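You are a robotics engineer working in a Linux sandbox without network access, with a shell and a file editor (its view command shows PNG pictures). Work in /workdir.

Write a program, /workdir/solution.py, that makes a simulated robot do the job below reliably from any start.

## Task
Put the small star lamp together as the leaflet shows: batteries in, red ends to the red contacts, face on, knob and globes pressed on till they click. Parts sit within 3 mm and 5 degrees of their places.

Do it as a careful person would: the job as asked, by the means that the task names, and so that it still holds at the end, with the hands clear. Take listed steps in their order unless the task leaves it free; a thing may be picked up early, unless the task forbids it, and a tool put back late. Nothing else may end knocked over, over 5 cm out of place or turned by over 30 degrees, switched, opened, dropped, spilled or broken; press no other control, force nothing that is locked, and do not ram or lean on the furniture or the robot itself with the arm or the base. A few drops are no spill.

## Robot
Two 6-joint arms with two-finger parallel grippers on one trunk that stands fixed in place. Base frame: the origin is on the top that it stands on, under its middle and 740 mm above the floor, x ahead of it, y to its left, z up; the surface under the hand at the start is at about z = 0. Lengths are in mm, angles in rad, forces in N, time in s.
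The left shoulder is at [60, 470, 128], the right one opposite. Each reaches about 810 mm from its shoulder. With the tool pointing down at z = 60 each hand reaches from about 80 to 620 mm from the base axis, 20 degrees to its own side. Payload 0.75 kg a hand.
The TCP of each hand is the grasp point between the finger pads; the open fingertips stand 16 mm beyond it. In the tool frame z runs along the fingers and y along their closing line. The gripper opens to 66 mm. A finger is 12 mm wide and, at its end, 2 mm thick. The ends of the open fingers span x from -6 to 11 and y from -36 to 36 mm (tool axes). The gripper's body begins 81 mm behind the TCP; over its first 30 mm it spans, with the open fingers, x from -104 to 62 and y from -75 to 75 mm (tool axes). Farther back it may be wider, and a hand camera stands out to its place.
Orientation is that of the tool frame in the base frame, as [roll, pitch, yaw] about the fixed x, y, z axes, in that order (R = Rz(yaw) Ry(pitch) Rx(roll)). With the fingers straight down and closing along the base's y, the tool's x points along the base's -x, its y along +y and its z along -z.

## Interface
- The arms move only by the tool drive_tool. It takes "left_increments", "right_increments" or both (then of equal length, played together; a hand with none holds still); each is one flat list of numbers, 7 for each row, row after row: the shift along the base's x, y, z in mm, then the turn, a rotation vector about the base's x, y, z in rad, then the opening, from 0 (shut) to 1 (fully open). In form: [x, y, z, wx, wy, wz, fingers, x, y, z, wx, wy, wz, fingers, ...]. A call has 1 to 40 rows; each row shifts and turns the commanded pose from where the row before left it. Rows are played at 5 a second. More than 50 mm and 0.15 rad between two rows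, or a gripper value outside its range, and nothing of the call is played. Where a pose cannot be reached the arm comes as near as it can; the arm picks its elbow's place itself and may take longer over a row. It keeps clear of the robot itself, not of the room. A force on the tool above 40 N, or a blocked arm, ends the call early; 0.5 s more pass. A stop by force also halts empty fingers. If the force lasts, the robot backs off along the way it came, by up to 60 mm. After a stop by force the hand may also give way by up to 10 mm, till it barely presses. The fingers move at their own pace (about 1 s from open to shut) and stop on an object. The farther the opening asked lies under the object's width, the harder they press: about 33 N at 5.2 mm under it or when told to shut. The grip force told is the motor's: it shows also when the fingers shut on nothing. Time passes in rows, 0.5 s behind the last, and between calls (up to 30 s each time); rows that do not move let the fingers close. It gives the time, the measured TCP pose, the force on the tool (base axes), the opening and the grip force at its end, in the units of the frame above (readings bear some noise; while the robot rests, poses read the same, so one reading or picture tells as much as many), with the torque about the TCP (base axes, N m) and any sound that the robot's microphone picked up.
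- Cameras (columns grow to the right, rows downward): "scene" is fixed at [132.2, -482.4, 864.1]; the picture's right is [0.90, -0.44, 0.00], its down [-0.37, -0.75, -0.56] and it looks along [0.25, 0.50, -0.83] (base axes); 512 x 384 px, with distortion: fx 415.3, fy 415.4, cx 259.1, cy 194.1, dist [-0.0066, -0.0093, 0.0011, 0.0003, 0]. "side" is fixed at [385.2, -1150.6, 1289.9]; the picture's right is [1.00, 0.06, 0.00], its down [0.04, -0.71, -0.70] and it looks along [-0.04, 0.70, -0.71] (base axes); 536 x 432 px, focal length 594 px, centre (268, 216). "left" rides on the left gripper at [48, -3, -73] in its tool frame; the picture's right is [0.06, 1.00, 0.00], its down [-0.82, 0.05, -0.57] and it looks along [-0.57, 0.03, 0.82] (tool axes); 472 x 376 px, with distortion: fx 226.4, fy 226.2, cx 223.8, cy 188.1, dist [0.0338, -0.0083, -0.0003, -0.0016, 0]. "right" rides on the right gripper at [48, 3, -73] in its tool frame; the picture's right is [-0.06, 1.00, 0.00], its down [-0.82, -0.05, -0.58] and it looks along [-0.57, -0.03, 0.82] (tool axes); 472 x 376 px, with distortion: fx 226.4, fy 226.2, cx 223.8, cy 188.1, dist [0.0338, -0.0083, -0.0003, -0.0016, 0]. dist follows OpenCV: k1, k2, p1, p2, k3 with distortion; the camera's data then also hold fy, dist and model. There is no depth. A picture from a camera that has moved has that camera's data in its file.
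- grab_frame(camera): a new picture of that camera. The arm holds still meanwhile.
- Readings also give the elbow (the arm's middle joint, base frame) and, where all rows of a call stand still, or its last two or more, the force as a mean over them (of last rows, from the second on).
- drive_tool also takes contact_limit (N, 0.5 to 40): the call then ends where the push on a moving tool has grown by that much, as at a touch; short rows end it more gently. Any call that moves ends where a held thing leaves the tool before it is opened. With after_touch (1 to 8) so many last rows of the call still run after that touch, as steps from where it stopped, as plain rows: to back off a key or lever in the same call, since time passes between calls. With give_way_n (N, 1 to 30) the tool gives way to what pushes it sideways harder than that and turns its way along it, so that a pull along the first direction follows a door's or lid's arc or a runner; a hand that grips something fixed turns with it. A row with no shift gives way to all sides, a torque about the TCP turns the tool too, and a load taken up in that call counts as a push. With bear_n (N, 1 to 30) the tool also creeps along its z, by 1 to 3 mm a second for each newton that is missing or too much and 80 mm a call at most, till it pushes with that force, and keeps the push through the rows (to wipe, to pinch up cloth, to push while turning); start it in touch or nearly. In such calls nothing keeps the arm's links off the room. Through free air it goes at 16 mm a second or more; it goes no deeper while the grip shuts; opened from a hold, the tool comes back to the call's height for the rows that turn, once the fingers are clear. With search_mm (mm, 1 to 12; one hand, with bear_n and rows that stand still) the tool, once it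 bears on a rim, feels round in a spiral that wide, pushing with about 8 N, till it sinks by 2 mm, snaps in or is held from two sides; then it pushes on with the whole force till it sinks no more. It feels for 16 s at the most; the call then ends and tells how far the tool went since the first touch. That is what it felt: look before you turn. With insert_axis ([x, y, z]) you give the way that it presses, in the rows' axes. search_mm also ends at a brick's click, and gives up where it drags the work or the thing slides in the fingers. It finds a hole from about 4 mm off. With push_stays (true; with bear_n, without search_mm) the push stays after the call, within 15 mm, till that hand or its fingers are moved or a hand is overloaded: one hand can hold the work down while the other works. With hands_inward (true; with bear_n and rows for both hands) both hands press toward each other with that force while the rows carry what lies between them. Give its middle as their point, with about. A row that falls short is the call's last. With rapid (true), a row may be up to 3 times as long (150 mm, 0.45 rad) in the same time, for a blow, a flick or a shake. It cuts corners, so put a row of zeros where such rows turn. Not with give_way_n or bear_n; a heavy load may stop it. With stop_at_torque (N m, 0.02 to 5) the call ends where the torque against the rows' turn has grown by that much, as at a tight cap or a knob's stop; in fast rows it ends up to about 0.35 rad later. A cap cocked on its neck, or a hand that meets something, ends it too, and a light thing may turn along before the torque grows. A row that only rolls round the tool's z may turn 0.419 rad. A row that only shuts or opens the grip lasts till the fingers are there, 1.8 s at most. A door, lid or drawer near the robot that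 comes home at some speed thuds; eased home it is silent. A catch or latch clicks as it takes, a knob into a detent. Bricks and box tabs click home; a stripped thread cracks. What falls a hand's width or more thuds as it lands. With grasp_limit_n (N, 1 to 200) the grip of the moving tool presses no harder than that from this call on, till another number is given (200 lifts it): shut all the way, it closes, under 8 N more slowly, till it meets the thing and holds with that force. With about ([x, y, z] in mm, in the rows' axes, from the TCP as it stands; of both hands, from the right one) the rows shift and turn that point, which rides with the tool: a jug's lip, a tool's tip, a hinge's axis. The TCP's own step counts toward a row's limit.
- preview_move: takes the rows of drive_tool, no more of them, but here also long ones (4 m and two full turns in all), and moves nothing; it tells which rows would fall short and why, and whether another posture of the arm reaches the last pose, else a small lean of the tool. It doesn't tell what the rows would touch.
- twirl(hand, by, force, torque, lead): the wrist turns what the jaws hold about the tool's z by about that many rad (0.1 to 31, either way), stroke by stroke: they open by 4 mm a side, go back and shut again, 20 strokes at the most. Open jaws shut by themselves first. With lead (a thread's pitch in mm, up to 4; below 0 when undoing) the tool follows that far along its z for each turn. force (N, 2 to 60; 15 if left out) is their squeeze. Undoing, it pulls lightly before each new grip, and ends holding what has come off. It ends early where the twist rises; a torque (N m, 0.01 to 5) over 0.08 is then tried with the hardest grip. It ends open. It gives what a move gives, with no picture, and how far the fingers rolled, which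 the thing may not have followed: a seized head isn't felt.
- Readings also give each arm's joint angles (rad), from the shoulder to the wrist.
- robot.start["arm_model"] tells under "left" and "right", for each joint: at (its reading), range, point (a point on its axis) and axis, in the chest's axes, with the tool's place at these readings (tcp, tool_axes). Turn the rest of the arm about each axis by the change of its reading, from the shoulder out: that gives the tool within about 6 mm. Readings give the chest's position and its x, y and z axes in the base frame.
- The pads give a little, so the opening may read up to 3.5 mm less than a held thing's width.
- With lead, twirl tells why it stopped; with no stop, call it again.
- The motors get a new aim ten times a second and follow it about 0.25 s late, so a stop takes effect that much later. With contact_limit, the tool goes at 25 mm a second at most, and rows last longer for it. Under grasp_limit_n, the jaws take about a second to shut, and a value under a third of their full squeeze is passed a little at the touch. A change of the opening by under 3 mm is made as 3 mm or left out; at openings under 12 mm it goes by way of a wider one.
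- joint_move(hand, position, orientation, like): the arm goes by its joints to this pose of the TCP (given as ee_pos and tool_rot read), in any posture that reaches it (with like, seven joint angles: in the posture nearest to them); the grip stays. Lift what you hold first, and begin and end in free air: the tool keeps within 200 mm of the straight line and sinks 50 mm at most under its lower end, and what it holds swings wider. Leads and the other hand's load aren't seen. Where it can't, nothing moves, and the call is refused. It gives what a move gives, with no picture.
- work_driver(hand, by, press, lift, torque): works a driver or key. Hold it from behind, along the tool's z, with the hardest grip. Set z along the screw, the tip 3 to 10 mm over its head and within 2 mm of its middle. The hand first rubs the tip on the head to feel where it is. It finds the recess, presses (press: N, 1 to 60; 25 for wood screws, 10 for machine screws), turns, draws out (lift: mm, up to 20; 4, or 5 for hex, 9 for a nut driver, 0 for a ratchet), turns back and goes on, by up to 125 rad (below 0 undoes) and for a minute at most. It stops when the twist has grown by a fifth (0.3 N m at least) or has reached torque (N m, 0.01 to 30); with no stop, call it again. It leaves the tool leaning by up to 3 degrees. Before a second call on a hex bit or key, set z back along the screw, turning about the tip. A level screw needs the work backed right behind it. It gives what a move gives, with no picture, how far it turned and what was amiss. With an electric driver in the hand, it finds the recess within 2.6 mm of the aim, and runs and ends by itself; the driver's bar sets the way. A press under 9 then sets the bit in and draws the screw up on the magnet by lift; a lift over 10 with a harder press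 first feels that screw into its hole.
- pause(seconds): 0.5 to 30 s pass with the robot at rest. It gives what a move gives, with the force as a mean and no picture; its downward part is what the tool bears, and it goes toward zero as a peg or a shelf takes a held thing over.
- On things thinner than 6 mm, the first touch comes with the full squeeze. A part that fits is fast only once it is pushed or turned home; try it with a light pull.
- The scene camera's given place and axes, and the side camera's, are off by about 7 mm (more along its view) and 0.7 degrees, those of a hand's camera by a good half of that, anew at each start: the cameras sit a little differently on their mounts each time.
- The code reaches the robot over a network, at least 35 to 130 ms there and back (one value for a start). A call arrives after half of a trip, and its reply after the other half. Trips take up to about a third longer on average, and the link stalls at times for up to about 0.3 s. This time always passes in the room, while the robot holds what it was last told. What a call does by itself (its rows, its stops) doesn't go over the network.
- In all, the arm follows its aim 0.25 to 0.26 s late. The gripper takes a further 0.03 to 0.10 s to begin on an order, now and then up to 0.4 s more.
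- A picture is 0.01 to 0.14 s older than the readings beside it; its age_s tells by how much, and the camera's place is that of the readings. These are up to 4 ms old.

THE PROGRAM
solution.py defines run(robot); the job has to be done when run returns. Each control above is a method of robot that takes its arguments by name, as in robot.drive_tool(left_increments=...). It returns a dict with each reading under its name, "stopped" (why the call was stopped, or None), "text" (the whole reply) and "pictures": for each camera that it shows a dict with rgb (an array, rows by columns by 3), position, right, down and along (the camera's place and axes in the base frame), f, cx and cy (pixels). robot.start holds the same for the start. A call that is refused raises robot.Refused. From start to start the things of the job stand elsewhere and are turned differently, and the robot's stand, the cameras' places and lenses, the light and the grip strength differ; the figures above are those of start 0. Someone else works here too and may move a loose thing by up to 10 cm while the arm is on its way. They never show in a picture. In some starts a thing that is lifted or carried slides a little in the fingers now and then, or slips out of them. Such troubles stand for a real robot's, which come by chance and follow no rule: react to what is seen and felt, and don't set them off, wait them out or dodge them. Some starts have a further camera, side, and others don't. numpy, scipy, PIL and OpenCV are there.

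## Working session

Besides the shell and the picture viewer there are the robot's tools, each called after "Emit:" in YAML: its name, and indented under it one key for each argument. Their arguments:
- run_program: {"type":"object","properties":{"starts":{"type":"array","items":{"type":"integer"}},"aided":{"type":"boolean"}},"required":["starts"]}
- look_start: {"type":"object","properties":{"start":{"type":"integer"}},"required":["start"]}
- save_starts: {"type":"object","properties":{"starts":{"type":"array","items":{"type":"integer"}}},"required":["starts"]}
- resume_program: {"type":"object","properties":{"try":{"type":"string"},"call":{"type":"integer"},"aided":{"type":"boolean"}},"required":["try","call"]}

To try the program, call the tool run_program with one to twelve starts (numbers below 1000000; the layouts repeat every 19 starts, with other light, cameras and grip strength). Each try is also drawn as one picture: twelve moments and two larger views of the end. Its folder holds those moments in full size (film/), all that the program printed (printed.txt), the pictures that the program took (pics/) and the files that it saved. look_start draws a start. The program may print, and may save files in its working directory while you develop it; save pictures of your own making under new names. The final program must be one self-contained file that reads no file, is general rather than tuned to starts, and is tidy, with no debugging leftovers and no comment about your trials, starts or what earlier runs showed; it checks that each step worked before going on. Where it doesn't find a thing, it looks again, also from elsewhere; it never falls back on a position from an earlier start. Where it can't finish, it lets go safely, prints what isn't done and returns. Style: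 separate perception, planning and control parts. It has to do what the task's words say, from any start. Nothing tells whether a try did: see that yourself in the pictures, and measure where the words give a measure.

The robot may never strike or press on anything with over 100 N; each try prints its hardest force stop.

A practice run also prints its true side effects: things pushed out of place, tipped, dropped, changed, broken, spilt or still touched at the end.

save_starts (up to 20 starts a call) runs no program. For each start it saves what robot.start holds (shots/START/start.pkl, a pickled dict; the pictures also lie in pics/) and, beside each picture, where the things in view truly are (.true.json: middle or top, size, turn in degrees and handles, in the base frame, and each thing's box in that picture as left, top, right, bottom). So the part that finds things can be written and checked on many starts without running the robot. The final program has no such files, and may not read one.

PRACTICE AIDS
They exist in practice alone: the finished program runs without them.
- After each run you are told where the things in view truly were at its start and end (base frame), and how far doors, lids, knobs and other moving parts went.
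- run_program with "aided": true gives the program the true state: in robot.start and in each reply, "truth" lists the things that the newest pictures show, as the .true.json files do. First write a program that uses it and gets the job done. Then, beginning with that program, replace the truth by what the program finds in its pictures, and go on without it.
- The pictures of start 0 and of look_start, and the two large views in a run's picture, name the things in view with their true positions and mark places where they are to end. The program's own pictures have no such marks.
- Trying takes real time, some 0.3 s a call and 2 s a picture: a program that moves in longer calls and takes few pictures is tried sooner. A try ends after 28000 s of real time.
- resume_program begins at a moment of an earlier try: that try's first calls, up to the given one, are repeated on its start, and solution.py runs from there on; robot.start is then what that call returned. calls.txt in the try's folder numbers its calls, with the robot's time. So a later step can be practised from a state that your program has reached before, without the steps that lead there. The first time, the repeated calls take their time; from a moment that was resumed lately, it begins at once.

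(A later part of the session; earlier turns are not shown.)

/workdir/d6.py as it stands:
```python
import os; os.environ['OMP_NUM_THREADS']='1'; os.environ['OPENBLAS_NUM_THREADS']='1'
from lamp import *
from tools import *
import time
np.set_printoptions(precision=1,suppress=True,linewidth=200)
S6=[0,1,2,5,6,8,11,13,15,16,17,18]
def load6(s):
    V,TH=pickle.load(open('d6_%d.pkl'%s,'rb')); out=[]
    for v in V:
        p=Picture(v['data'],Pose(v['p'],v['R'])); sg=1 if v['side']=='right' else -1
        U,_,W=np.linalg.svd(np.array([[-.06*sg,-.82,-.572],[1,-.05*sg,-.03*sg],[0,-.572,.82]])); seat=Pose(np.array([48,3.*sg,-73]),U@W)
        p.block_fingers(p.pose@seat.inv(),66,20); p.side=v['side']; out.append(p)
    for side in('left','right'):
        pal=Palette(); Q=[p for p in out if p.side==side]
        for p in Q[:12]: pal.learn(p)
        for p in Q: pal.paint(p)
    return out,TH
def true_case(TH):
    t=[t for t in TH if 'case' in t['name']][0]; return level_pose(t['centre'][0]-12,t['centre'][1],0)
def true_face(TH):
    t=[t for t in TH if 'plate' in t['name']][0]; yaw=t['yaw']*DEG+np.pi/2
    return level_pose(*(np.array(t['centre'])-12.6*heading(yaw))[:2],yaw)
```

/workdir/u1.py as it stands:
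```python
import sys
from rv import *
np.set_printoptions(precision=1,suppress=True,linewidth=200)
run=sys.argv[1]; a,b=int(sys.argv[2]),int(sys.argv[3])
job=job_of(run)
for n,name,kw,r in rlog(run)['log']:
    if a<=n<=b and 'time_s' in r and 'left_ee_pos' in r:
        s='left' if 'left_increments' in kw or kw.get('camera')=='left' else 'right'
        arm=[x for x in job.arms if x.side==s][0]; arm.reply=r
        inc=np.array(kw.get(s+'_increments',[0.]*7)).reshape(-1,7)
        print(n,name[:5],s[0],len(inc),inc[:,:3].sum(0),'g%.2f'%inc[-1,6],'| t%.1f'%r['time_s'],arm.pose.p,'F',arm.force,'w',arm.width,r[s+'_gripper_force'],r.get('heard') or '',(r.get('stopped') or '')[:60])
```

```bash
cd /workdir; grep " survey " runs/025_start48/trace.txt | cut -c1-330; grep -c " survey " runs/02[45]*/trace.txt; R=$(ls runs | tail -1); grep "MOVE\|DROP\|>>\|survey\|press\|fingers" runs/$R/trace.txt | sed 's/ [gfk]([^)]*)//g' | cut -c1-170
```

```text
100 survey [301.6 -32.8   0. ] 450 f(290,251,-0.8 0.65) g(492,-336,13.9 L 0.55) g(91,-178,13.9 L 0.54) g(249,-210,13.9 L 0.43) g(343,-226,13.9 L 0.38) k(552,-223,7.0 0.37) g(169,-185,13.9 L 0.37) b(213,-305,7.0 0.33) g(55,-235,13.9 L 0.31) b(462,-178,7.0 0.23)
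191 survey [301.2 -32.8   0. ] 480 f(290,251,-0.7 0.62) g(91,-178,13.9 L 0.49) k(552,-223,7.0 0.45) g(343,-226,13.9 L 0.42) g(492,-336,13.9 L 0.41) g(169,-186,13.9 L 0.37) g(55,-235,13.9 L 0.36) g(249,-211,13.9 L 0.34) b(462,-178,7.0 0.25)
runs/024_start41/trace.txt:1
runs/024_start42/trace.txt:1
runs/024_start43/trace.txt:1
runs/024_start44/trace.txt:2
runs/024_start45/trace.txt:1
runs/024_start46/trace.txt:2
runs/024_start55/trace.txt:3
runs/025_start47/trace.txt:4
runs/025_start48/trace.txt:2
runs/025_start49/trace.txt:2
runs/025_start50/trace.txt:1
runs/025_start51/trace.txt:2
runs/025_start52/trace.txt:1
runs/025_start65/trace.txt:2
4 MOVE b(213,-305,7.0 0.33) right 167/24 o66 c7.6 -> SEAT [322.6 -32.9  17. ] 0/0 c7.7
12   fingers 0 49.0
17   fingers 0 0.0
17 DROP 10 -45 85 20
17 >> dropped on purpose
32 survey [314.3 -78.7  98.9] 190 b(310,-75,10.9 0.41) b(462,-177,7.0 0.28)
36 MOVE b(462,-177,7.0 0.28) right -12/36 o66 c3.0 -> SEAT [280.3 -32.9  17. ] 0/0 c3.1
47   fingers 0 49.0
53   fingers 0 0.0
53 DROP -20 40 85 -30
53 >> dropped on purpose
67 survey [280.8   1.4  96.9] 190 b(296,-18,21.5 0.40) b(310,-75,12.4 0.39)
70 MOVE b(310,-75,12.4 0.39) right -70/14 o30 c10.7 -> put [130.  90.   7.] 105/14 c19.3
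80 >> the right arm was stopped: stopped in row 3 (right hand): the force on the tool passed its limit at 43 N (the readings are from after the stop); the commanded pose 
83 MOVE b(296,-18,21.5 0.40) right -33/24 o66 c1.1 -> put [130.  90.   7.] 75/0 c9.4
98   fingers 0 49.2
111 MOVE b(130,91,7.0 1.00) left -105/11 o66 c0.2 -> SEAT [280.4 -32.7  17. ] 179/0 c0.4
122   fingers 0 49.0
128   fingers 0 0.0
128 DROP 40 10 85 40
128 >> dropped on purpose
144 survey [342.3 -25.2 101.8] 190 b(309,-76,11.7 0.42)
146 MOVE b(309,-76,11.7 0.42) right 109/0 o30 c16.6 -> put [130.  90.   7.] 75/0 c25.4
156 >> the right arm was stopped: stopped in row 2 (right hand): the force on the tool passed its limit at 44 N (the readings are from after the stop); the commanded pose
159 MOVE b(309,-75,11.6 0.42) right 110/2 o30 c20.0 -> put [130.  90.   7.] 149/0 c31.7
170 >> the right arm was stopped: stopped in row 4 (right hand): the force on the tool passed its limit at 40 N (the readings are from after the stop); the commanded pose
173 MOVE b(309,-75,11.5 0.42) right -69/3 o30 c22.7 -> put [130.  90.   7.] 14/0 c31.2
184   fingers 0 12.5
197 MOVE b(130,90,7.0 1.00) left -75/0 o66 c0.0 -> SEAT [322.1 -33.6  17. ] 179/0 c0.5
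209   fingers 0 49.0
211 >> the left arm was stopped: stopped in row 3 (left hand): the held thing left the tool; the commanded pose is now the measured one
225 survey [130.1  86.2  67.2] 190 b(125,90,7.0 0.36)
227 MOVE b(125,90,7.0 0.36) left -75/24 o66 c3.2 -> SEAT [280.1 -33.   17. ] 179/0 c10.4
240   fingers 0 49.0
245   fingers 0 0.0
245 DROP -40 -20 85 0
245 >> dropped on purpose
261 survey [256.2 -54.3  99.6] 190 b(253,-75,22.8 0.25) b(253,-79,12.0 0.19)
263 MOVE b(253,-75,22.8 0.25) right -10/0 o66 c26.2 -> put [130.  90.   7.] 15/0 c41.6
274 >> the right arm was stopped: stopped in row 3 (right hand): the force on the tool passed its limit at 40 N (the readings are from after the stop); the commanded pose
277 MOVE b(255,-75,22.6 0.25) right 12/12 o66 c34.8 -> put [130.  90.   7.] 45/0 c50.1
279 >> a battery doesn't lie as it did
285 survey [251.9 -74.4  22.6] 60 b(347,0,23.8 0.16) b(248,-78,22.8 0.13)
307 >> the right arm was stopped: out of reach
362 survey [301.7 -32.2   0. ] 600 b(252,-72,24.1 0.17)
365 MOVE b(252,-72,24.1 0.17) right 149/36 o66 c20.9 -> put [130.  90.   7.] -14/0 c36.0
367 >> a battery doesn't lie as it did
373 survey [257.4 -69.9  25.7] 60 b(251,-68,11.3 0.15) b(248,-78,23.1 0.11)
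429 survey [301.2 -27.1   0. ] 600 b(253,-67,24.8 0.18) b(245,-72,11.5 0.12)
431 MOVE b(253,-67,24.8 0.18) left -129/31 o30 c21.1 -> put [100. 150.   7.] -45/29 c39.6
441   fingers 0 0.0
442 >> the fingers missed a battery
451 survey [255.  -63.   24.6] 100 b(249,-78,22.8 0.29) b(247,-81,10.6 0.29)
453 MOVE b(249,-78,22.8 0.29) right 131/24 o66 c32.8 -> put [130.  90.   7.] 120/0 c48.3
455 >> a battery doesn't lie as it did
457 >> not done: battery, battery, face, knob, globe, globe, globe, globe, globe, globe
```

```bash
cd /workdir; ls runs | tail -3; cat solution.py; python3 u1.py 026_start48 72 82; echo; python3 u1.py 026_start48 149 157; echo; python3 u1.py 026_start48 266 275; python3 rv.py 026_start48 72 74 76 265 267 269
```

```text
025_start52
025_start65
026_start48
import sys; sys.path.insert(0,'/workdir')
import devrun, drops
def run(robot): devrun.play(robot,saved='/workdir/runs/025_start48/survey1.pkl.gz',tweak=drops.dropper('battery',[(10,-45,85,20),(-20,40,85,-30),(40,10,85,40),(-40,-20,85,0)],('battery',)))
73 drive r 5 [  9.3 -14.8 -53.7] g0.45 | t379.0 [308.  -67.2  67.5] F [0.7 2.2 1.4] w 30.0 0.0  
75 drive r 4 [  2.4  -5.5 -24.6] g0.45 | t380.6 [309.6 -72.1  43.9] F [0.  0.8 1.6] w 30.0 0.2  
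77 drive r 3 [  0.9  -3.8 -16.6] g0.45 | t382.1 [309.7 -72.3  39.5] F [-2.1  0.9 16.3] w 29.0 0.1  
78 drive r 4 [  0.7  -3.5 -10.2] g0.45 | t383.5 [309.9 -72.3  39.2] F [-4.1 -0.4 25. ] w 28.8 0.1  
79 drive r 4 [ -0.4  -3.4 -10. ] g0.45 | t384.9 [309.8 -72.3  39. ] F [-7.5 -5.8 31.3] w 28.8 0.0  
80 drive r 4 [ 0.1 -3.8 -9.7] g0.45 | t386.0 [310.  -72.3  39.7] F [-7.9 -5.8 37.1] w 29.5 0.0  stopped in row 3 (right hand): the force on the tool passed 
81 drive r 4 [-4.  10.2 46.2] g0.45 | t387.4 [306.7 -64.7  74.5] F [ 0.1 -0.  -2.9] w 30.0 0.1  

149 drive r 5 [  0.9   3.  -62.9] g0.45 | t506.0 [308.7 -74.   66.9] F [ 0.5 -0.2  1.4] w 30.0 0.0  
151 drive r 4 [ -0.7   2.7 -25.2] g0.45 | t507.6 [307.8 -70.6  41.2] F [0.5 0.  1.8] w 30.0 0.0  
153 drive r 3 [  0.5  -1.2 -15.5] g0.45 | t509.0 [308.3 -69.   38. ] F [-2.3 -3.5 14.8] w 29.0 0.1  
154 drive r 4 [  2.5  -4.3 -10.4] g0.45 | t510.4 [308.5 -68.9  37.8] F [-4.6 -4.8 25.1] w 28.5 0.0  
155 drive r 4 [ -0.3  -3.  -10.2] g0.45 | t511.8 [308.8 -68.6  37.5] F [-6.  -6.8 35.8] w 28.0 0.0  
156 drive r 4 [-1.4 -3.  -9.9] g0.45 | t512.8 [309.3 -68.7  38.2] F [2.3 2.1 3. ] w 29.8 0.1  stopped in row 2 (right hand): the force on the tool passed 
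157 drive r 4 [-1.7  5.  46.6] g0.45 | t514.2 [308.4 -66.3  74.1] F [-0.  -0.4 -3.1] w 30.0 0.1  

267 drive r 5 [ -1.5  -0.1 -54.3] g1.00 | t694.4 [259.6 -75.3  79.5] F [0.1 0.6 2.1] w 65.5 0.0  
269 drive r 4 [ -1.1   1.5 -25.6] g1.00 | t696.0 [258.4 -73.9  53.8] F [0.4 0.7 1.8] w 65.5 0.1  
271 drive r 3 [  0.8  -0.1 -15.9] g1.00 | t697.5 [261.2 -71.9  51.3] F [-1.4 -4.6 17.2] w 64.5 0.0  
272 drive r 4 [ -1.8  -2.3 -11.4] g1.00 | t698.9 [261.5 -70.5  50.7] F [-2.4 -7.6 28.7] w 64.0 0.0  
273 drive r 4 [ -2.5  -4.1 -10.7] g1.00 | t700.3 [260.8 -71.8  48.3] F [ -4.2 -12.3  30.5] w 64.2 0.1  
274 drive r 4 [-1.7 -2.7 -8.6] g1.00 | t701.3 [261.  -77.4  37.4] F [ -6.1 -19.   38. ] w 65.5 0.0  stopped in row 3 (right hand): the force on the tool passed 
275 drive r 4 [ 2.1  4.4 45.3] g1.00 | t702.7 [263.2 -71.5  81. ] F [ 0.1 -0.1 -2.6] w 65.5 0.0  
```

View /workdir/v/a.png

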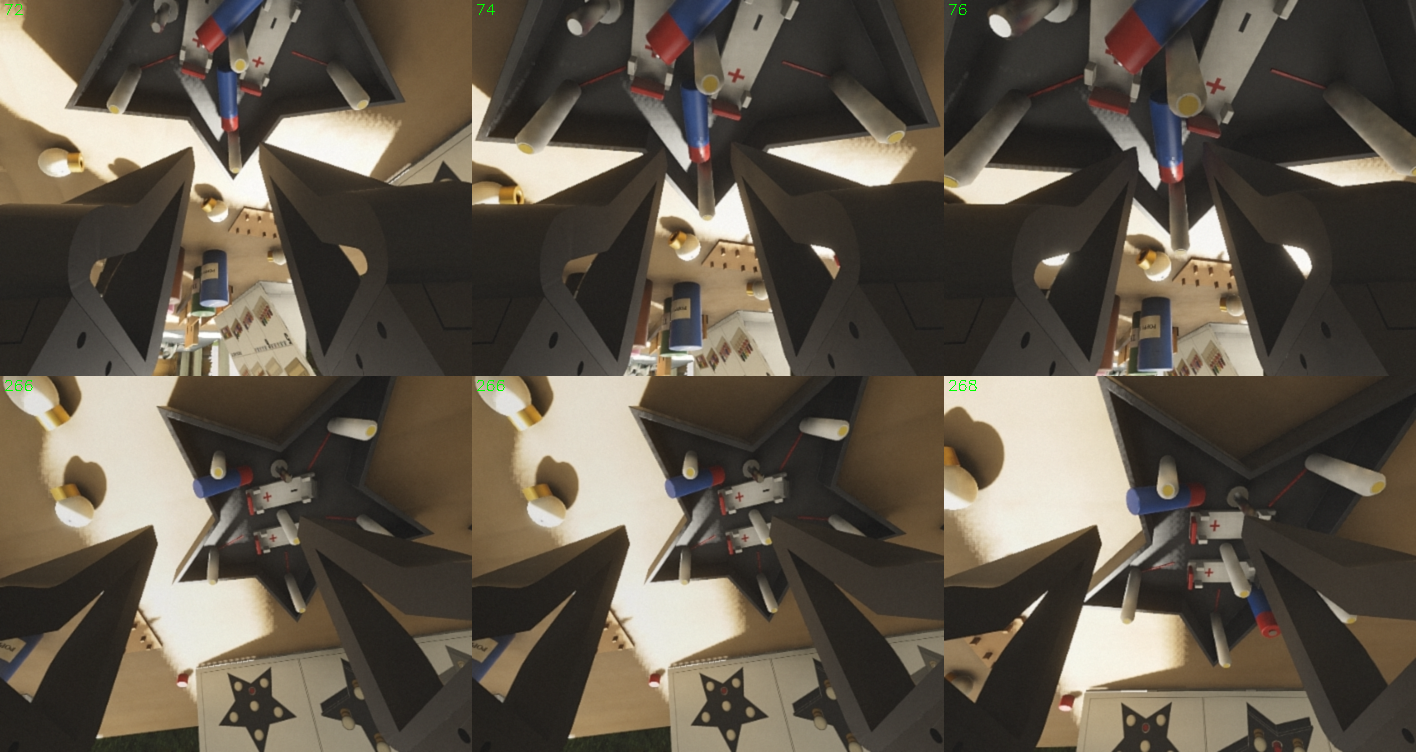

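```bash
cd /workdir && wc -l src/*.py && cat src/a_base.py src/i_arm.py
```

```text
   190 src/a_base.py
   228 src/b_shapes.py
   163 src/c_vision.py
    96 src/d_calibration.py
   394 src/e_find.py
   200 src/f_scene.py
   359 src/g_plan.py
   183 src/i_arm.py
   420 src/j_job.py
  2233 total
"""Puts the small star lamp together: batteries, face, knob and globes.

Units are mm and rad, in the robot's base frame, unless a name says otherwise.
"""
import copy
import itertools
from dataclasses import dataclass, replace

import cv2
import numpy as np
from scipy import ndimage
from scipy.optimize import least_squares
from scipy.spatial.transform import Rotation

cv2.setNumThreads(1)

# ======================================================================
# Geometry helpers
# ======================================================================

DEG = np.pi / 180
X, Y, Z = np.eye(3)
DOWN = np.diag([-1.0, 1.0, -1.0])       # fingers down, closing along y


def unit(v):
    v = np.asarray(v, float)
    return v / np.maximum(np.linalg.norm(v, axis=-1, keepdims=True), 1e-12)


def wrap(angle, period=2 * np.pi):
    return (angle + period / 2) % period - period / 2


def ramp(value, low, high):
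    """0 at low, 1 at high, and flat beyond them."""
    return np.clip((value - low) / (high - low), 0, 1)


def turn(rotvec):
    return Rotation.from_rotvec(np.array(rotvec, float)).as_matrix()


def rotvec(matrix):
    return Rotation.from_matrix(matrix).as_rotvec()


def righting(direction, target):
    """The smallest rotation that takes a direction to a target."""
    axis = np.cross(direction, target)
    return turn(unit(axis) * np.arctan2(np.linalg.norm(axis), np.dot(direction, target)))


def spin(axis, angle):
    """Rotation matrices about base axis 0, 1 or 2, for any array of angles."""
    angle = np.asarray(angle, float)
    i, j = (axis + 1) % 3, (axis + 2) % 3
    out = np.zeros(angle.shape + (3, 3))
    out[..., axis, axis] = 1
    out[..., i, i] = out[..., j, j] = np.cos(angle)
    out[..., j, i] = np.sin(angle)
    out[..., i, j] = -np.sin(angle)
    return out


def heading(angle):
    angle = np.asarray(angle, float)
    return np.stack([np.cos(angle), np.sin(angle), np.zeros_like(angle)], -1)


def bearing(v):
    return np.arctan2(v[..., 1], v[..., 0])


def tool_axes(yaw, pitch=0.0, roll=0.0):
    """Fingers down, the camera looking toward yaw; pitch > 0 tips the fingers that way."""
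    return spin(2, yaw) @ spin(0, roll) @ spin(1, -np.asarray(pitch)) @ DOWN


@dataclass
class Pose:
    p: np.ndarray
    R: np.ndarray

    def __call__(self, points):
        return np.asarray(points, float) @ self.R.T + self.p

    def __matmul__(self, other):
        return Pose(self(other.p), self.R @ other.R)

    def inv(self):
        return Pose(-self.R.T @ self.p, self.R.T)

    def shifted(self, by):
        return Pose(self.p + by, self.R)

    def backed(self, distance):
        """Drawn back along its own z, as a hand is along its fingers."""
        return self.shifted(-distance * self.R[:, 2])

    def nudged(self, step):
        """Shifted by step[:3] and turned in place by the rotation vector step[3:]."""
        return Pose(self.p + step[:3], turn(step[3:]) @ self.R)

    def step_to(self, other):
        return np.r_[other.p - self.p, rotvec(other.R @ self.R.T)]

    @property
    def yaw(self):
        return float(bearing(self.R[:, 0]))


def level_pose(x, y, yaw, z=0.0):
    return Pose(np.array([x, y, z], float), spin(2, yaw))


def ground_grid(low, high, cell, z=0.0):
    x, y = np.meshgrid(np.arange(low[0], high[0], cell), np.arange(low[1], high[1], cell), indexing="ij")
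    return np.stack([x, y, np.full(x.shape, float(z))], -1)


def apart(a, b):
    """The level distance between points."""
    return np.linalg.norm(np.subtract(a, b)[..., :2], axis=-1)


class Kinematics:
    """Closed-form model of one arm: waist, shoulder, elbow and a ball wrist."""

    def __init__(self, model, chest):
        point = np.array(model["point"], float)
        upper, fore = point[3] - point[1], point[5] - point[3]
        self.shoulder = point[1] + chest
        self.upper, self.fore = np.linalg.norm(upper), np.linalg.norm(fore)
        self.hand = np.linalg.norm(model["tcp"] - point[5])
        self.crook = model["at"][3] - np.arccos(unit(upper) @ unit(fore))
        self.range = np.delete(np.array(model["range"], float), 2, axis=0)

    def links(self, q):
        """Elbow, wrist, TCP and tool axes for joint angles of shape (..., 6)."""
        q = np.asarray(q, float)
        waist = spin(2, q[..., 0])
        elbow = self.shoulder + self.upper * (waist @ spin(1, q[..., 1] + self.crook))[..., 2]
        forearm = waist @ spin(1, q[..., 1] + q[..., 2])
        wrist = elbow + self.fore * forearm[..., 2]
        axes = forearm @ spin(2, q[..., 3]) @ spin(1, q[..., 4]) @ spin(2, q[..., 5])
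        return elbow, wrist, wrist + self.hand * axes[..., 2], axes

    def forward(self, q):
        return Pose(*self.links(q)[2:])

    def inverse(self, p, axes):
        """Joint angles for tool poses; out of reach, the elbow comes out straight."""
        w = p - self.hand * axes[..., 2] - self.shoulder
        out = np.hypot(w[..., 0], w[..., 1])
        bend = np.arccos(np.clip((out ** 2 + w[..., 2] ** 2 - self.upper ** 2 - self.fore ** 2)
                                 / (2 * self.upper * self.fore), -1, 1))
        waist = bearing(w)
        lift = np.arctan2(out, w[..., 2]) - self.crook - np.arctan2(
            self.fore * np.sin(bend), self.upper + self.fore * np.cos(bend))
        m = np.swapaxes(spin(2, waist) @ spin(1, lift + bend + self.crook), -1, -2) @ axes
        return np.stack([waist, lift, bend + self.crook, np.arctan2(m[..., 1, 2], m[..., 0, 2]),
                         np.arccos(np.clip(m[..., 2, 2], -1, 1)),
                         np.arctan2(m[..., 2, 1], -m[..., 2, 0])], -1)

    def jacobian(self, q):
        here = self.forward(q)
        return np.stack([here.step_to(self.forward(q + 1e-5 * e)) / 1e-5 for e in np.eye(6)], 1)

    def levers(self, q):
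        """How hard the arm's weight pulls on each joint, in arbitrary units near 1."""
        q = np.asarray(q, float)
        elbow, wrist, tcp, axes = self.links(q)
        out = heading(q[..., 0])
        hand = (tcp - wrist) / 2
        reach = lambda a, b: np.sum((a - b) * out, -1)
        forearm = spin(2, q[..., 0]) @ spin(1, q[..., 1] + q[..., 2])
        pitch_axis = (forearm @ spin(2, q[..., 3]))[..., 1]
        about = lambda axis: np.sum(np.cross(hand, -Z) * axis, -1) / 100
        at_elbow = (1.25 * reach(wrist, elbow) + 0.9 * reach(hand, 0)) / 400
        at_shoulder = at_elbow + 2.0 * reach(elbow, self.shoulder) / 400
        zero = np.zeros_like(at_elbow)
        return np.stack([zero, at_shoulder, at_elbow, about(forearm[..., 2]), about(pitch_axis), zero], -1)

    def strain(self, q):
        """A cost that rises near joint ends, a straight elbow and a straight wrist; infinite past them."""
        low = np.maximum(self.range[:, 0] + 0.12, [-9, -9, self.crook + 0.3, -1.6, 0.25, -9])
        high = np.minimum(self.range[:, 1] - 0.12, [9, 9, 9, 1.6, 9, 9])
        slack = np.minimum(q - low, high - q)
        return np.where(slack.min(-1) < 0, np.inf, 8 * np.sum(ramp(slack, 0.25, 0) ** 2, -1))


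# ======================================================================
# Control: one arm
# ======================================================================

class Setback(Exception):
    """A step didn't work out; the message says which."""


class Arm:
    """Moves one hand to true poses, making up for the joints' sag and friction."""

    SAG = np.array([0, 0.65, 0.55, 0.38, 0.62, 0]) * DEG            # per unit of lever
    DRAG = np.array([0.19, 0.25, 0.40, 0.09, 0.07, 0.18]) * DEG     # a sliding joint's lag
    DRAG_BY_LOAD = np.array([0, 0.26, 0, 0, 0, 0]) * DEG
    PLAY = np.array([0.05, 0.06, 0.06, 0.12, 0.08, 0.5]) * DEG      # errors not worth correcting
    STIFFNESS = np.array([43, 265, 227, 10.4, 37, 10.4]) * 1000     # N mm per rad

    def __init__(self, robot, side):
        self.robot, self.side, self.reply = robot, side, robot.start
        self.kin = Kinematics(robot.start["arm_model"][side], np.array(robot.start["chest position"]))
        data = robot.start["pictures"][side]
        u, _, v = np.linalg.svd(np.column_stack([data["right"], data["down"], data["along"]]))
        self.calibration = Calibration(self.kin, self.reading.inv() @ Pose(np.array(data["position"]), u @ v))
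        self.palette, self.last_picture, self.mask_margin = Palette(), None, 26
        self.parked = Pose(self.kin.shoulder * [1, 0.92, 0] + [270, 0, 245], DOWN)
        self.snapped = False        # whether a click has been heard since this was cleared
        self.grip = min(1.0, self.width / FULL_OPENING)
        self.way = np.sign(self.kin.levers(self.q).round(1))        # how each joint moved last
        self.aim = self._resting_aim()
        lean = np.cross(self.aim.R[:, 2], -Z)
        if np.linalg.norm(lean) < 3 * DEG:
            self.aim = self.aim.nudged(np.r_[0, 0, 0, lean])

    @property
    def reading(self):
        return Pose(np.array(self.reply[self.side + "_ee_pos"], float),
                    Rotation.from_euler("xyz", self.reply[self.side + "_tool_rot"]).as_matrix())

    @property
    def q(self):
        """The joint readings, blended from the pose reading and the joints' own."""
        reading = self.reading
        by_pose = self.kin.inverse(reading.p, reading.R)
        own = np.delete(self.reply[self.side + "_joint angles"], 2)
        own = np.where(np.abs(own - by_pose) < np.abs(own + by_pose), own, -own)
        scaled = self.kin.jacobian(by_pose) / np.repeat([0.13, 0.1 * DEG], 3)[:, None]
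        trust = np.eye(6) / (0.04 * DEG) ** 2
        return by_pose + np.linalg.solve(scaled.T @ scaled + trust, trust @ wrap(own - by_pose))

    @property
    def pose(self):
        return self.calibration.tool(self.q)

    @property
    def width(self):
        return self.reply[self.side + "_gripper_width"]

    @property
    def force(self):
        return np.array(self.reply.get(self.side + "_mean force", self.reply[self.side + "_force"]))

    def joints_for(self, pose):
        return self.calibration.readings(pose.p, pose.R)

    def _listen(self, reply):
        self.snapped |= any(sound in str(reply.get("heard")) for sound in ("snap", "click"))

    def look(self):
        reply = self.robot.grab_frame(camera=self.side)
        self._listen(reply)
        data = reply["pictures"][self.side]
        picture = Picture(data, self.pose @ self.calibration.seat(), self.q)
        picture.block_fingers(self.pose, self.width, self.mask_margin)
        self.palette.learn(picture)
        self.palette.paint(picture)
        self.last_picture = picture
        return picture

    def placed(self, picture):
        """One of this hand's pictures, with the camera where the calibration now has it."""
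        return picture.moved(self.calibration.tool(picture.joints) @ self.calibration.seat())

    def _lead(self, q, way):
        """How far a joint's aim has to be from where it is to come to rest."""
        levers = self.kin.levers(q)
        return way * (self.DRAG + self.DRAG_BY_LOAD * np.abs(levers)) - self.SAG * levers

    def _resting_aim(self):
        """The aim that keeps the hand where it is, without pressing on anything."""
        return self.kin.forward(self.q + self._lead(self.q, 0 * self.way))

    def _play(self, aims, hold):
        """Sends the aim through these poses, then holds it for some rows."""
        rows = []
        for aim in aims:
            step = self.aim.step_to(aim)
            parts = int(max(np.linalg.norm(step[:3]) / 48, np.linalg.norm(step[3:]) / 0.145)) + 1
            rows += [[*step / parts, self.grip]] * parts
            self.aim = aim
        rows += [[0, 0, 0, 0, 0, 0, self.grip]] * hold
        for first in range(0, len(rows), 40):
            self.reply = self.robot.drive_tool(**{self.side + "_increments": np.ravel(rows[first:first + 40]).tolist()})
            self._listen(self.reply)
            if self.reply["stopped"] or "out of reach" in self.reply["text"]:
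                self.aim = self._resting_aim()
                raise Setback(f"the {self.side} arm was stopped: {self.reply['stopped'] or 'out of reach'}")

    def can_reach(self, poses):
        """Whether the robot itself finds that the hand can go through these poses."""
        joints = [self.q] + [self.joints_for(pose) for pose in poses]
        aims = [self.aim] + [self.kin.forward(a + share * (b - a)) for a, b in zip(joints, joints[1:])
                             for share in (0.25, 0.5, 0.75, 1)]
        rows = [[*a.step_to(b), self.grip] for a, b in zip(aims, aims[1:])]
        reply = self.robot.preview_move(**{self.side + "_increments": np.ravel(rows).tolist()})
        return "every row is in reach" in reply["text"]

    def follow(self, path, hold=2, afresh=False):
        """Takes the joints along a path of readings; unless afresh, the present lag is carried on."""
        last = self.q
        bias = 0 if afresh else wrap(self.kin.inverse(self.aim.p, self.aim.R) - last) - self._lead(last, self.way)
        aims = []
        for q in path:
            self.way = np.where(np.abs(q - last) > 0.04 * DEG, np.sign(q - last), self.way)
            last = np.where(np.abs(q - last) > 0.04 * DEG, q, last)
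            aims.append(self.kin.forward(last + self._lead(last, self.way) + bias))
        self._play(aims, hold)

    def joint_path(self, start, end, stride=36.0):
        a, b = self.kin.forward(start), self.kin.forward(end)
        turned = max(np.abs(end - start).max(), np.linalg.norm(a.step_to(b)[3:]))
        count = int(max(np.linalg.norm(b.p - a.p) / stride, turned / (stride * 0.0033))) + 1
        return start + np.linspace(0, 1, count + 1)[1:, None] * (end - start)

    def straight_path(self, start, end, stride=20.0):
        step = start.step_to(end)
        count = int(max(np.linalg.norm(step[:3]) / stride, np.linalg.norm(step[3:]) / (stride * 0.005))) + 1
        return np.array([self.joints_for(start.nudged(step * k / count)) for k in range(1, count + 1)])

    def swing(self, q, hold=2):
        self.follow(self.joint_path(self.q, q), hold, afresh=True)

    def slide(self, pose, stride=20.0, hold=2):
        self.follow(self.straight_path(self.pose, pose, stride), hold)

    def settle(self, pose, across=0.8, along=1.5, tries=12):
        """Corrects the position until it is this near across and along the vertical; in time, less will do."""
        for attempt in range(tries):
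            miss = self.pose.step_to(pose) / max(1, attempt / 4)
            if np.hypot(*miss[:2]) < across and abs(miss[2]) < along and np.linalg.norm(miss[3:]) < 1.3 * DEG:
                return
            q = self.q
            step = self.joints_for(pose) - q
            self.follow([q + 0.85 * step * (np.abs(step) > self.PLAY)], 3)

    def ease(self):
        self._play([self._resting_aim()], 2)

    def set_fingers(self, opening):
        grip = float(np.clip(opening / FULL_OPENING, 0, 1))
        if grip != self.grip:
            self.grip = grip
            self._play([], 3)

    def press(self, home, trial):
        """Presses straight down, harder and harder, until just past a click or until none is to be hoped for.

        home is the height that the tool should reach; trial is the force, in N, that should get it nearly there.
        """
        aim, start, jacobian = self.kin.inverse(self.aim.p, self.aim.R), self.pose.p, self.kin.jacobian(self.q)
        give = jacobian[:3].T @ -Z / self.STIFFNESS
        for force in (5, 10, 15, 20, 25, 30, 35, 40, 45):
            last_push = self.snapped
            self._play([self.kin.forward(aim + force * give)], 3)
            creep = (self.pose.p - start) * [1, 1, 0]
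            blocked = force >= trial and self.pose.p[2] > home + 4.5
            if last_push or blocked or self.force[2] > 31 or np.linalg.norm(creep) > 5:
                break
            aim = aim - np.linalg.solve(jacobian, np.r_[creep, 0, 0, 0]) * ramp(np.linalg.norm(creep), 1, 2.5)
        above = self.pose.p[2] - home
        self._play([self.kin.forward(aim + 3 * give)], 2)
        return above
```

```bash
cd /workdir && cat src/j_job.py
```

```text
# ======================================================================
# Control: the job
# ======================================================================

@dataclass
class Load:
    """A part in a hand."""
    part: Part          # as it lay before
    grip: Grip
    held: Pose          # in the tool frame
    seen: Pose          # the same as one picture tells it, with that picture's bias


class Job:
    ORDER = ("battery", "face", "knob", "globe")
    WORK_RADIUS = 450       # round the case; what lies farther off belongs to other work

    def __init__(self, robot):
        self.arms = [Arm(robot, side) for side in ("right", "left")]
        self.scene = Scene([arm.kin.shoulder for arm in self.arms])
        self.planner = Planner(self.scene, self.arms)
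        self.load = None
        self.clues = []         # places and radii within which something has to be looked for
        self.lamp_lost = False
        self.surveys = 0
        self.awaited = None     # the seat and the arm from which a click would come now

    # ---- getting about

    def go(self, arm, pose):
        load = (self.load.part, self.load.held) if self.load and self.load.grip.arm is arm else ()
        route = self.planner.route(arm, pose, *load)
        if route is None:
            raise Setback(f"the {arm.side} hand has no clear way")
        for q in route:
            arm.swing(q, 3 if q is route[-1] else 0)

    def park(self, arm):
        if np.linalg.norm(arm.pose.p - arm.parked.p) > 40:
            self.go(arm, arm.parked)

    def travel(self, arm, pose):
        for other in self.arms:
            if other is not arm:
                self.park(other)
        self.go(arm, pose)

    def look_from(self, arm, pose):
        self.travel(arm, pose)
        return arm.look()

    # ---- getting to know the scene

    def seek_case(self):
        """Looks about until one hand sees the case; returns that arm."""
        for x, y, yaw in ((300, 60, 0), (270, -10, 45), (300, 130, -30), (190, 100, 30), (380, 200, 60), (300, 300, 0)):
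            for arm in self.arms:
                side = np.sign(arm.kin.shoulder[1])
                picture = self.look_from(arm, Pose(np.array([x, side * y, 232]), tool_axes(-side * yaw * DEG, 5 * DEG)))
                fit = find_star("case", [picture], picture.pose.p, 300, rough=True)
                if fit:
                    arm.calibration.add_case(picture, fit)
                    self.scene.case = solve_calibrations([arm.calibration], fit.pose)
                    return arm
        raise Setback("the case wasn't found")

    def learn_from(self, arm, picture, calibrations):
        """Adds a view of the case to the calibrations; tells whether the case was found in it."""
        fit = sight_case(picture, self.scene.case)
        if fit:
            arm.calibration.add_case(picture, fit)
            self.scene.case = solve_calibrations(calibrations, self.scene.case)
        return fit is not None

    def calibrate(self):
        """Learns from views of the case where each hand and camera truly is; returns those views."""
        scene, done, pictures = self.scene, [], {}
        for arm in self.arms:
            arm.calibration.sightings.clear()
        first = self.seek_case()
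        scene.rebuild()
        for arm in sorted(self.arms, key=lambda arm: arm is not first):
            done.append(arm.calibration)
            pictures[arm], missed = [], []
            for pose in self.planner.views_of(arm, scene.case.p + 25 * Z, 9):
                pictures[arm].append(self.look_from(arm, pose))
                if not self.learn_from(arm, pictures[arm][-1], done):
                    missed.append(pictures[arm][-1])
            for picture in missed:
                self.learn_from(arm, arm.placed(picture), done)
            arm.calibration.add_fingers(pictures[arm])
            arm.calibration.weed(solve_calibrations(done, scene.case))
            if len(arm.calibration.sightings) < 7:
                raise Setback("the views of the case don't agree")
            scene.case = solve_calibrations(done, scene.case)
            arm.mask_margin = 4
        pictures = [arm.placed(picture) for arm in pictures for picture in pictures[arm]]
        scene.seats = lamp_seats(pictures, scene.case)
        return pictures

    def survey(self, centre, radius, pictures=()):
        """Looks over the table round a point, and notes the lamp and the loose parts as they lie now."""
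        scene, pictures = self.scene, list(pictures)
        for picture in pictures:
            scene.room.carve(picture)
        scene.rebuild()
        views = self.planner.survey_views(centre, radius, pictures, self.surveys)
        for arm in sorted(views, key=lambda arm: -np.linalg.norm(arm.pose.p - arm.parked.p)):
            for pose in views[arm]:
                pictures.append(self.look_from(arm, pose))
                scene.room.carve(pictures[-1])
        self.surveys += 1
        if self.surveys > 1 and apart(centre, scene.case.p) < radius:
            self.lamp_lost |= not scene.follow_lamp(best_views(pictures, scene.case.p, 100, 3))
        if self.lamp_lost:
            fit = find_star("lamp" if scene.closed else "case", pictures, centre, radius)
            if fit:
                scene.case, self.lamp_lost = level_pose(*fit.pose.p[:2], fit.pose.yaw), False
        scene.card = find_card(pictures, centre, radius) or scene.card
        scene.note(scene.find_loose(pictures, centre, radius),
                   [part for part in scene.parts if apart(part.pose.p, centre) < radius - 15])
        scene.rebuild()

    def follow_lamp(self, picture):
        if not self.scene.follow_lamp([picture]):
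            self.lamp_lost = True
            raise Setback("the lamp isn't where it was")

    def follow_load(self, picture):
        """Notes how the held part has slid in the fingers, if it has."""
        load = self.load
        step = slide_in_hand(picture, load.grip.arm.pose, load.part.kind, load.seen)
        load.held, load.seen = load.held.nudged(step), load.seen.nudged(step)

    # ---- taking and leaving parts

    def confirm(self, part, picture):
        """The part as the picture shows it, provided that it lies as noted."""
        seen = track(part, picture)
        axis = X if part.kind == "face" else KINDS[part.kind].axis
        if seen and apart(seen.pose.p, part.pose.p) < 7 and (seen.pose.R @ axis) @ (part.pose.R @ axis) > 0.96:
            return seen
        self.scene.parts.remove(part)
        self.clues.append((seen.pose.p, 60) if seen else (part.pose.p, 150))
        raise Setback(f"a {part.kind} doesn't lie as it did")

    def pick(self, part, grip):
        arm, tool = grip.arm, grip.tool
        arm.grip = grip.opening / FULL_OPENING
        seen = self.confirm(part, self.look_from(arm, tool.backed(FAR)))
        for back in (NEAR, 16, 0):
            tool, part.pose = seen.pose @ part.pose.inv() @ tool, seen.pose
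            arm.slide(tool.backed(back))
            if back:
                picture = arm.look()
                seen = measure(part, [picture], (2, 2, 0.15), (8, 4))
                if seen.score < LEAST_SCORE and seen.outline < CLEAR_OUTLINE:
                    seen = self.confirm(part, picture)
        arm.settle(tool, along=0.7)
        arm.set_fingers(0)
        if abs(arm.width - grip.width) > 3:
            self.scene.parts.remove(part)
            self.clues.append((part.pose.p, 100))
            arm.set_fingers(grip.opening)
            raise Setback(f"the fingers missed a {part.kind}")
        picture = arm.look()
        held = arm.pose.inv() @ tool @ grip.held
        held = held.shifted(-held.p[1] * Y)
        fitted, share = in_hand(picture, arm.pose, part.kind, held, loose=False)
        held = fitted if share > 0.5 else held
        self.load = Load(part, grip, held, in_hand(picture, arm.pose, part.kind, held, loose=True)[0])
        self.scene.parts.remove(part)
        arm.slide(arm.pose.shifted(LIFT * Z), hold=0)

    def aim_for(self, goal):
        """The tool's pose that brings the held part to a goal."""
        load = self.load
        return tool_for(load.part.kind, load.held, goal, goal.R @ load.grip.held.R.T)

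    def let_go(self, opening, back=NEAR):
        arm = self.load.grip.arm
        self.load = None
        arm.set_fingers(opening)
        arm.slide(arm.pose.backed(back))

    def set_down(self, goal):
        part, grip = self.load.part, self.load.grip
        self.follow_load(self.look_from(grip.arm, self.aim_for(goal).shifted(LIFT * Z)))
        tool = self.aim_for(goal)
        grip.arm.slide(tool.shifted(12 * Z))
        grip.arm.slide(tool.shifted(1.5 * Z), stride=5)
        grip.arm.settle(tool.shifted(1.0 * Z), across=3, along=0.7)
        left = grip.arm.pose @ self.load.held
        self.scene.parts.append(Part(part.kind, goal.shifted((left.p - goal.p) * [1, 1, 0])))
        self.let_go(grip.opening)

    # ---- putting parts into their seats

    def line_up(self, own, heights, offset):
        """Brings the held part over its seat, own in the case's frame; returns the tool's pose at home."""
        arm, kind = self.load.grip.arm, self.load.part.kind
        for height in heights:
            arm.slide(self.aim_for(self.scene.case @ own).shifted(height * Z))
            picture = arm.look()
            self.follow_load(picture)
            part = arm.pose @ self.load.held
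            self.follow_lamp(without_load(picture, kind, part))
            if kind == "globe" and height >= ARRIVAL and stray_brass(picture, part) > 0.75:
                raise Setback("a globe has turned in the fingers")
        tool = self.aim_for(self.scene.case @ own).shifted(offset)
        hover = tool.shifted((KINDS[kind].entry + 4.5) * Z)
        arm.slide(hover)
        arm.settle(hover)
        return tool

    def press_on_top(self, arm, seat, axes):
        """Presses a part home with the fingertips; tells whether it went in."""
        opening, top = {"battery": (24, BATTERY_RADIUS), "knob": (8, KNOB_HALF), "globe": (10, 13)}[seat.kind]
        tool = grip_pose(self.scene.case(seat.pose.p + top * Z), axes, 0)
        arm.set_fingers(opening)
        arm.slide(tool.shifted(13 * Z))
        arm.settle(tool.shifted(13 * Z))
        arm.slide(tool.shifted((7 if seat.kind == "battery" else 3) * Z), stride=4)
        seat.presses += 1
        above = arm.press(tool.p[2], 30)
        arm.slide(arm.pose.shifted(NEAR * Z))
        return arm.snapped or (seat.kind == "battery" and above < 1.5)

    def press_again(self, move):
        arm, seat = move.grip.arm, move.seat
        self.scene.parts.remove(move.part)
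        self.clues.append((move.goal.p, 110))
        self.follow_lamp(self.look_from(arm, move.grip.tool.shifted(NEAR * Z)))
        arm.snapped, self.awaited = False, (seat, arm)
        if not self.press_on_top(arm, seat, move.grip.tool.R):
            raise Setback(f"a {seat.kind} didn't click")
        seat.filled, self.awaited = True, None
        self.clues.pop()

    def seat_battery(self, seat, tool):
        """Lays the battery on its holder's clips, lets go, and presses it in from above."""
        arm, rest = self.load.grip.arm, KINDS["battery"].entry
        laid = tool.shifted((rest - 1) * Z)
        arm.slide(laid, stride=3)
        arm.settle(laid, across=1.2, along=1.5, tries=2)
        if arm.pose.p[2] > laid.p[2] + 3 and apart(arm.pose.p, laid.p) > 1.2:      # it has met the holder's end
            return False
        arm.ease()
        self.let_go(60, 30)
        expected = Part("battery", (self.scene.case @ seat.pose).shifted(rest * Z))
        seen = measure(expected, [arm.look()], (2, 2, 1.2), (8, 4))
        lies_right = seen.score > LEAST_SCORE and apart(seen.pose.p, expected.pose.p) < 5
        if not (arm.snapped or lies_right and self.press_on_top(arm, seat, tool.R)):
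            self.clues.append((expected.pose.p, 130))
            raise Setback("a battery didn't go into its holder")
        return True

    def seat_face(self, seat, tool):
        arm = self.load.grip.arm
        for height in (21, 10, -2):
            arm.slide(tool.shifted(height * Z), stride=4)
            if arm.pose.p[2] > tool.p[2] + height + 5:
                break
        if arm.pose.p[2] < tool.p[2] + 12 and arm.pose.p[2] > tool.p[2] + 1.5:
            arm.press(tool.p[2], 15)
        if arm.pose.p[2] > tool.p[2] + 2:
            return False
        seat.filled = True
        self.let_go(self.load.grip.opening, FAR)
        self.follow_lamp(arm.look())
        return True

    def seat_on_post(self, seat, tool):
        """Presses a knob or a globe on with the grip that it is held in."""
        arm = self.load.grip.arm
        arm.slide(tool.shifted(3 * Z), stride=2.5)
        if arm.press(tool.p[2], 15) > 4.5 and not arm.snapped:
            return False
        self.let_go(self.load.grip.opening)
        if not (arm.snapped or self.press_on_top(arm, seat, tool.R)):
            self.scene.parts.append(Part(seat.kind, (self.scene.case @ seat.pose).shifted(Z)))
            raise Setback(f"a {seat.kind} didn't click")
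        return True

    def insert(self, seat, goal):
        arm, own = self.load.grip.arm, self.scene.case.inv() @ goal
        finish = {"battery": self.seat_battery, "face": self.seat_face}.get(seat.kind, self.seat_on_post)
        heights = [max(ARRIVAL, KINDS[seat.kind].entry + 30), KINDS[seat.kind].entry + 16]
        self.travel(arm, self.aim_for(goal).shifted(heights[0] * Z))
        for attempt, offset in enumerate((0 * X, X, -X, Y, -Y) if seat.failures % 2 else (0 * X, 0 * X)):
            tool = self.line_up(own, heights[attempt > 0:], 2 * offset)
            arm.snapped, seat.presses, self.awaited = False, 0, (seat, arm)
            if finish(seat, tool):
                seat.filled, self.awaited = True, None
                return
        seat.failures += 1
        raise Setback(f"a {seat.kind} wouldn't go on")

    def inspect(self, arm, pose):
        """Looks at the case before the face, once in the hand, hides it."""
        self.follow_lamp(self.look_from(arm, pose.shifted(110 * Z)))

    # ---- the whole

    def choose(self, kind):
        """The next move for a part of this kind, after looking for whatever is missing."""
        scene = self.scene
        if self.lamp_lost:
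            self.survey(scene.case.p, 230)
        while self.clues:
            self.survey(*self.clues.pop())
        if self.lamp_lost or not any(part.score > SURE_SCORE for part in scene.loose(kind)):
            self.survey(scene.case.p, self.WORK_RADIUS + 30 * min(self.surveys, 5))
        if self.lamp_lost:
            raise Setback("the lamp wasn't found")
        for part in self.planner.easiest(scene.loose(kind)):
            for _ in range(4):
                move = self.planner.press_move(part) or self.planner.next_move(part)
                if move is None:
                    break
                if self.is_playable(move):
                    return move
        raise Setback(f"no {kind} was found that can be taken")

    def is_playable(self, move):
        """Asks the robot about a move's poses; one that it can't take is shunned from now on."""
        arm = move.grip.arm
        for other in self.arms:
            if other is not arm:
                self.park(other)
        for tool in move.tools:
            if not arm.can_reach([tool.backed(NEAR), tool]):
                self.planner.shunned.append((tool, TOO_TIGHT))
                return False
        return True

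    def make(self, move):
        if move.press_only:
            return self.press_again(move)
        if move.seat and move.part.kind == "face":
            self.inspect(move.grip.arm, move.tools[1])
            move.goal = self.scene.case @ move.seat.pose
        self.pick(move.part, move.grip)
        return self.insert(move.seat, move.goal) if move.seat else self.set_down(move.goal)

    def advance(self, kind):
        """Makes the next move; the poses of one that fails are less welcome from then on."""
        move = self.choose(kind)
        try:
            self.make(move)
        except Setback:
            self.planner.shunned += [(tool, FAILED) for tool in move.tools]
            raise

    def keep_what_clicked(self):
        (seat, arm), self.awaited = self.awaited or (None, None), None
        if seat and seat.kind != "face" and arm.snapped:
            seat.filled = True
            if self.load:
                self.let_go(self.load.grip.opening)

    def put_back(self):
        load = self.load
        if load and abs(load.grip.arm.width - load.grip.width) < 4:
            load.grip.arm.slide(load.grip.arm.pose.shifted(30 * Z))
            self.set_down(load.part.pose)
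            self.clues.append((load.part.pose.p, 60))

    def draw_back(self):
        load, self.load = self.load, None
        if load:
            self.clues.append((load.grip.arm.pose.p, 190))
            load.grip.arm.set_fingers(load.grip.opening)
        for arm in self.arms:
            if arm.pose.p[2] < 90:
                arm.slide(arm.pose.backed(30))

    def recover(self):
        """After a setback: frees the hands and takes them away from things."""
        for step in (self.keep_what_clicked, self.put_back, self.draw_back):
            try:
                step()
            except Setback as setback:
                print(setback)

    def persist(self, step, is_done, tries):
        """Repeats a step, recovering from setbacks, until its end is reached or the tries are used up."""
        in_a_row = 0
        while tries and in_a_row < 8 and not is_done():
            tries, in_a_row = tries - 1, in_a_row + 1
            try:
                step()
                in_a_row = 0
            except Setback as setback:
                print(setback)
                self.recover()
        return is_done()

    def get_to_know(self):
        pictures = self.calibrate()
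        self.survey(self.scene.case.p, self.WORK_RADIUS, pictures)

    def run(self):
        scene = self.scene
        if self.persist(self.get_to_know, lambda: self.surveys > 0, 4):
            for kind in self.ORDER:
                if not self.persist(lambda: self.advance(kind), lambda: not scene.open_seats(kind),
                                    10 + 7 * len(scene.open_seats(kind))) and kind in ("battery", "face"):
                    break
        for arm in self.arms:
            self.persist(lambda: (arm.set_fingers(FULL_OPENING), self.park(arm)),
                         lambda: arm.grip == 1 and np.linalg.norm(arm.pose.p - arm.parked.p) <= 40, 3)
        missing = [seat.kind for seat in scene.seats if not seat.filled] if scene.seats else self.ORDER
        print("not done: " + ", ".join(missing) if missing else "the lamp is together")


def run(robot):
    Job(robot).run()
```

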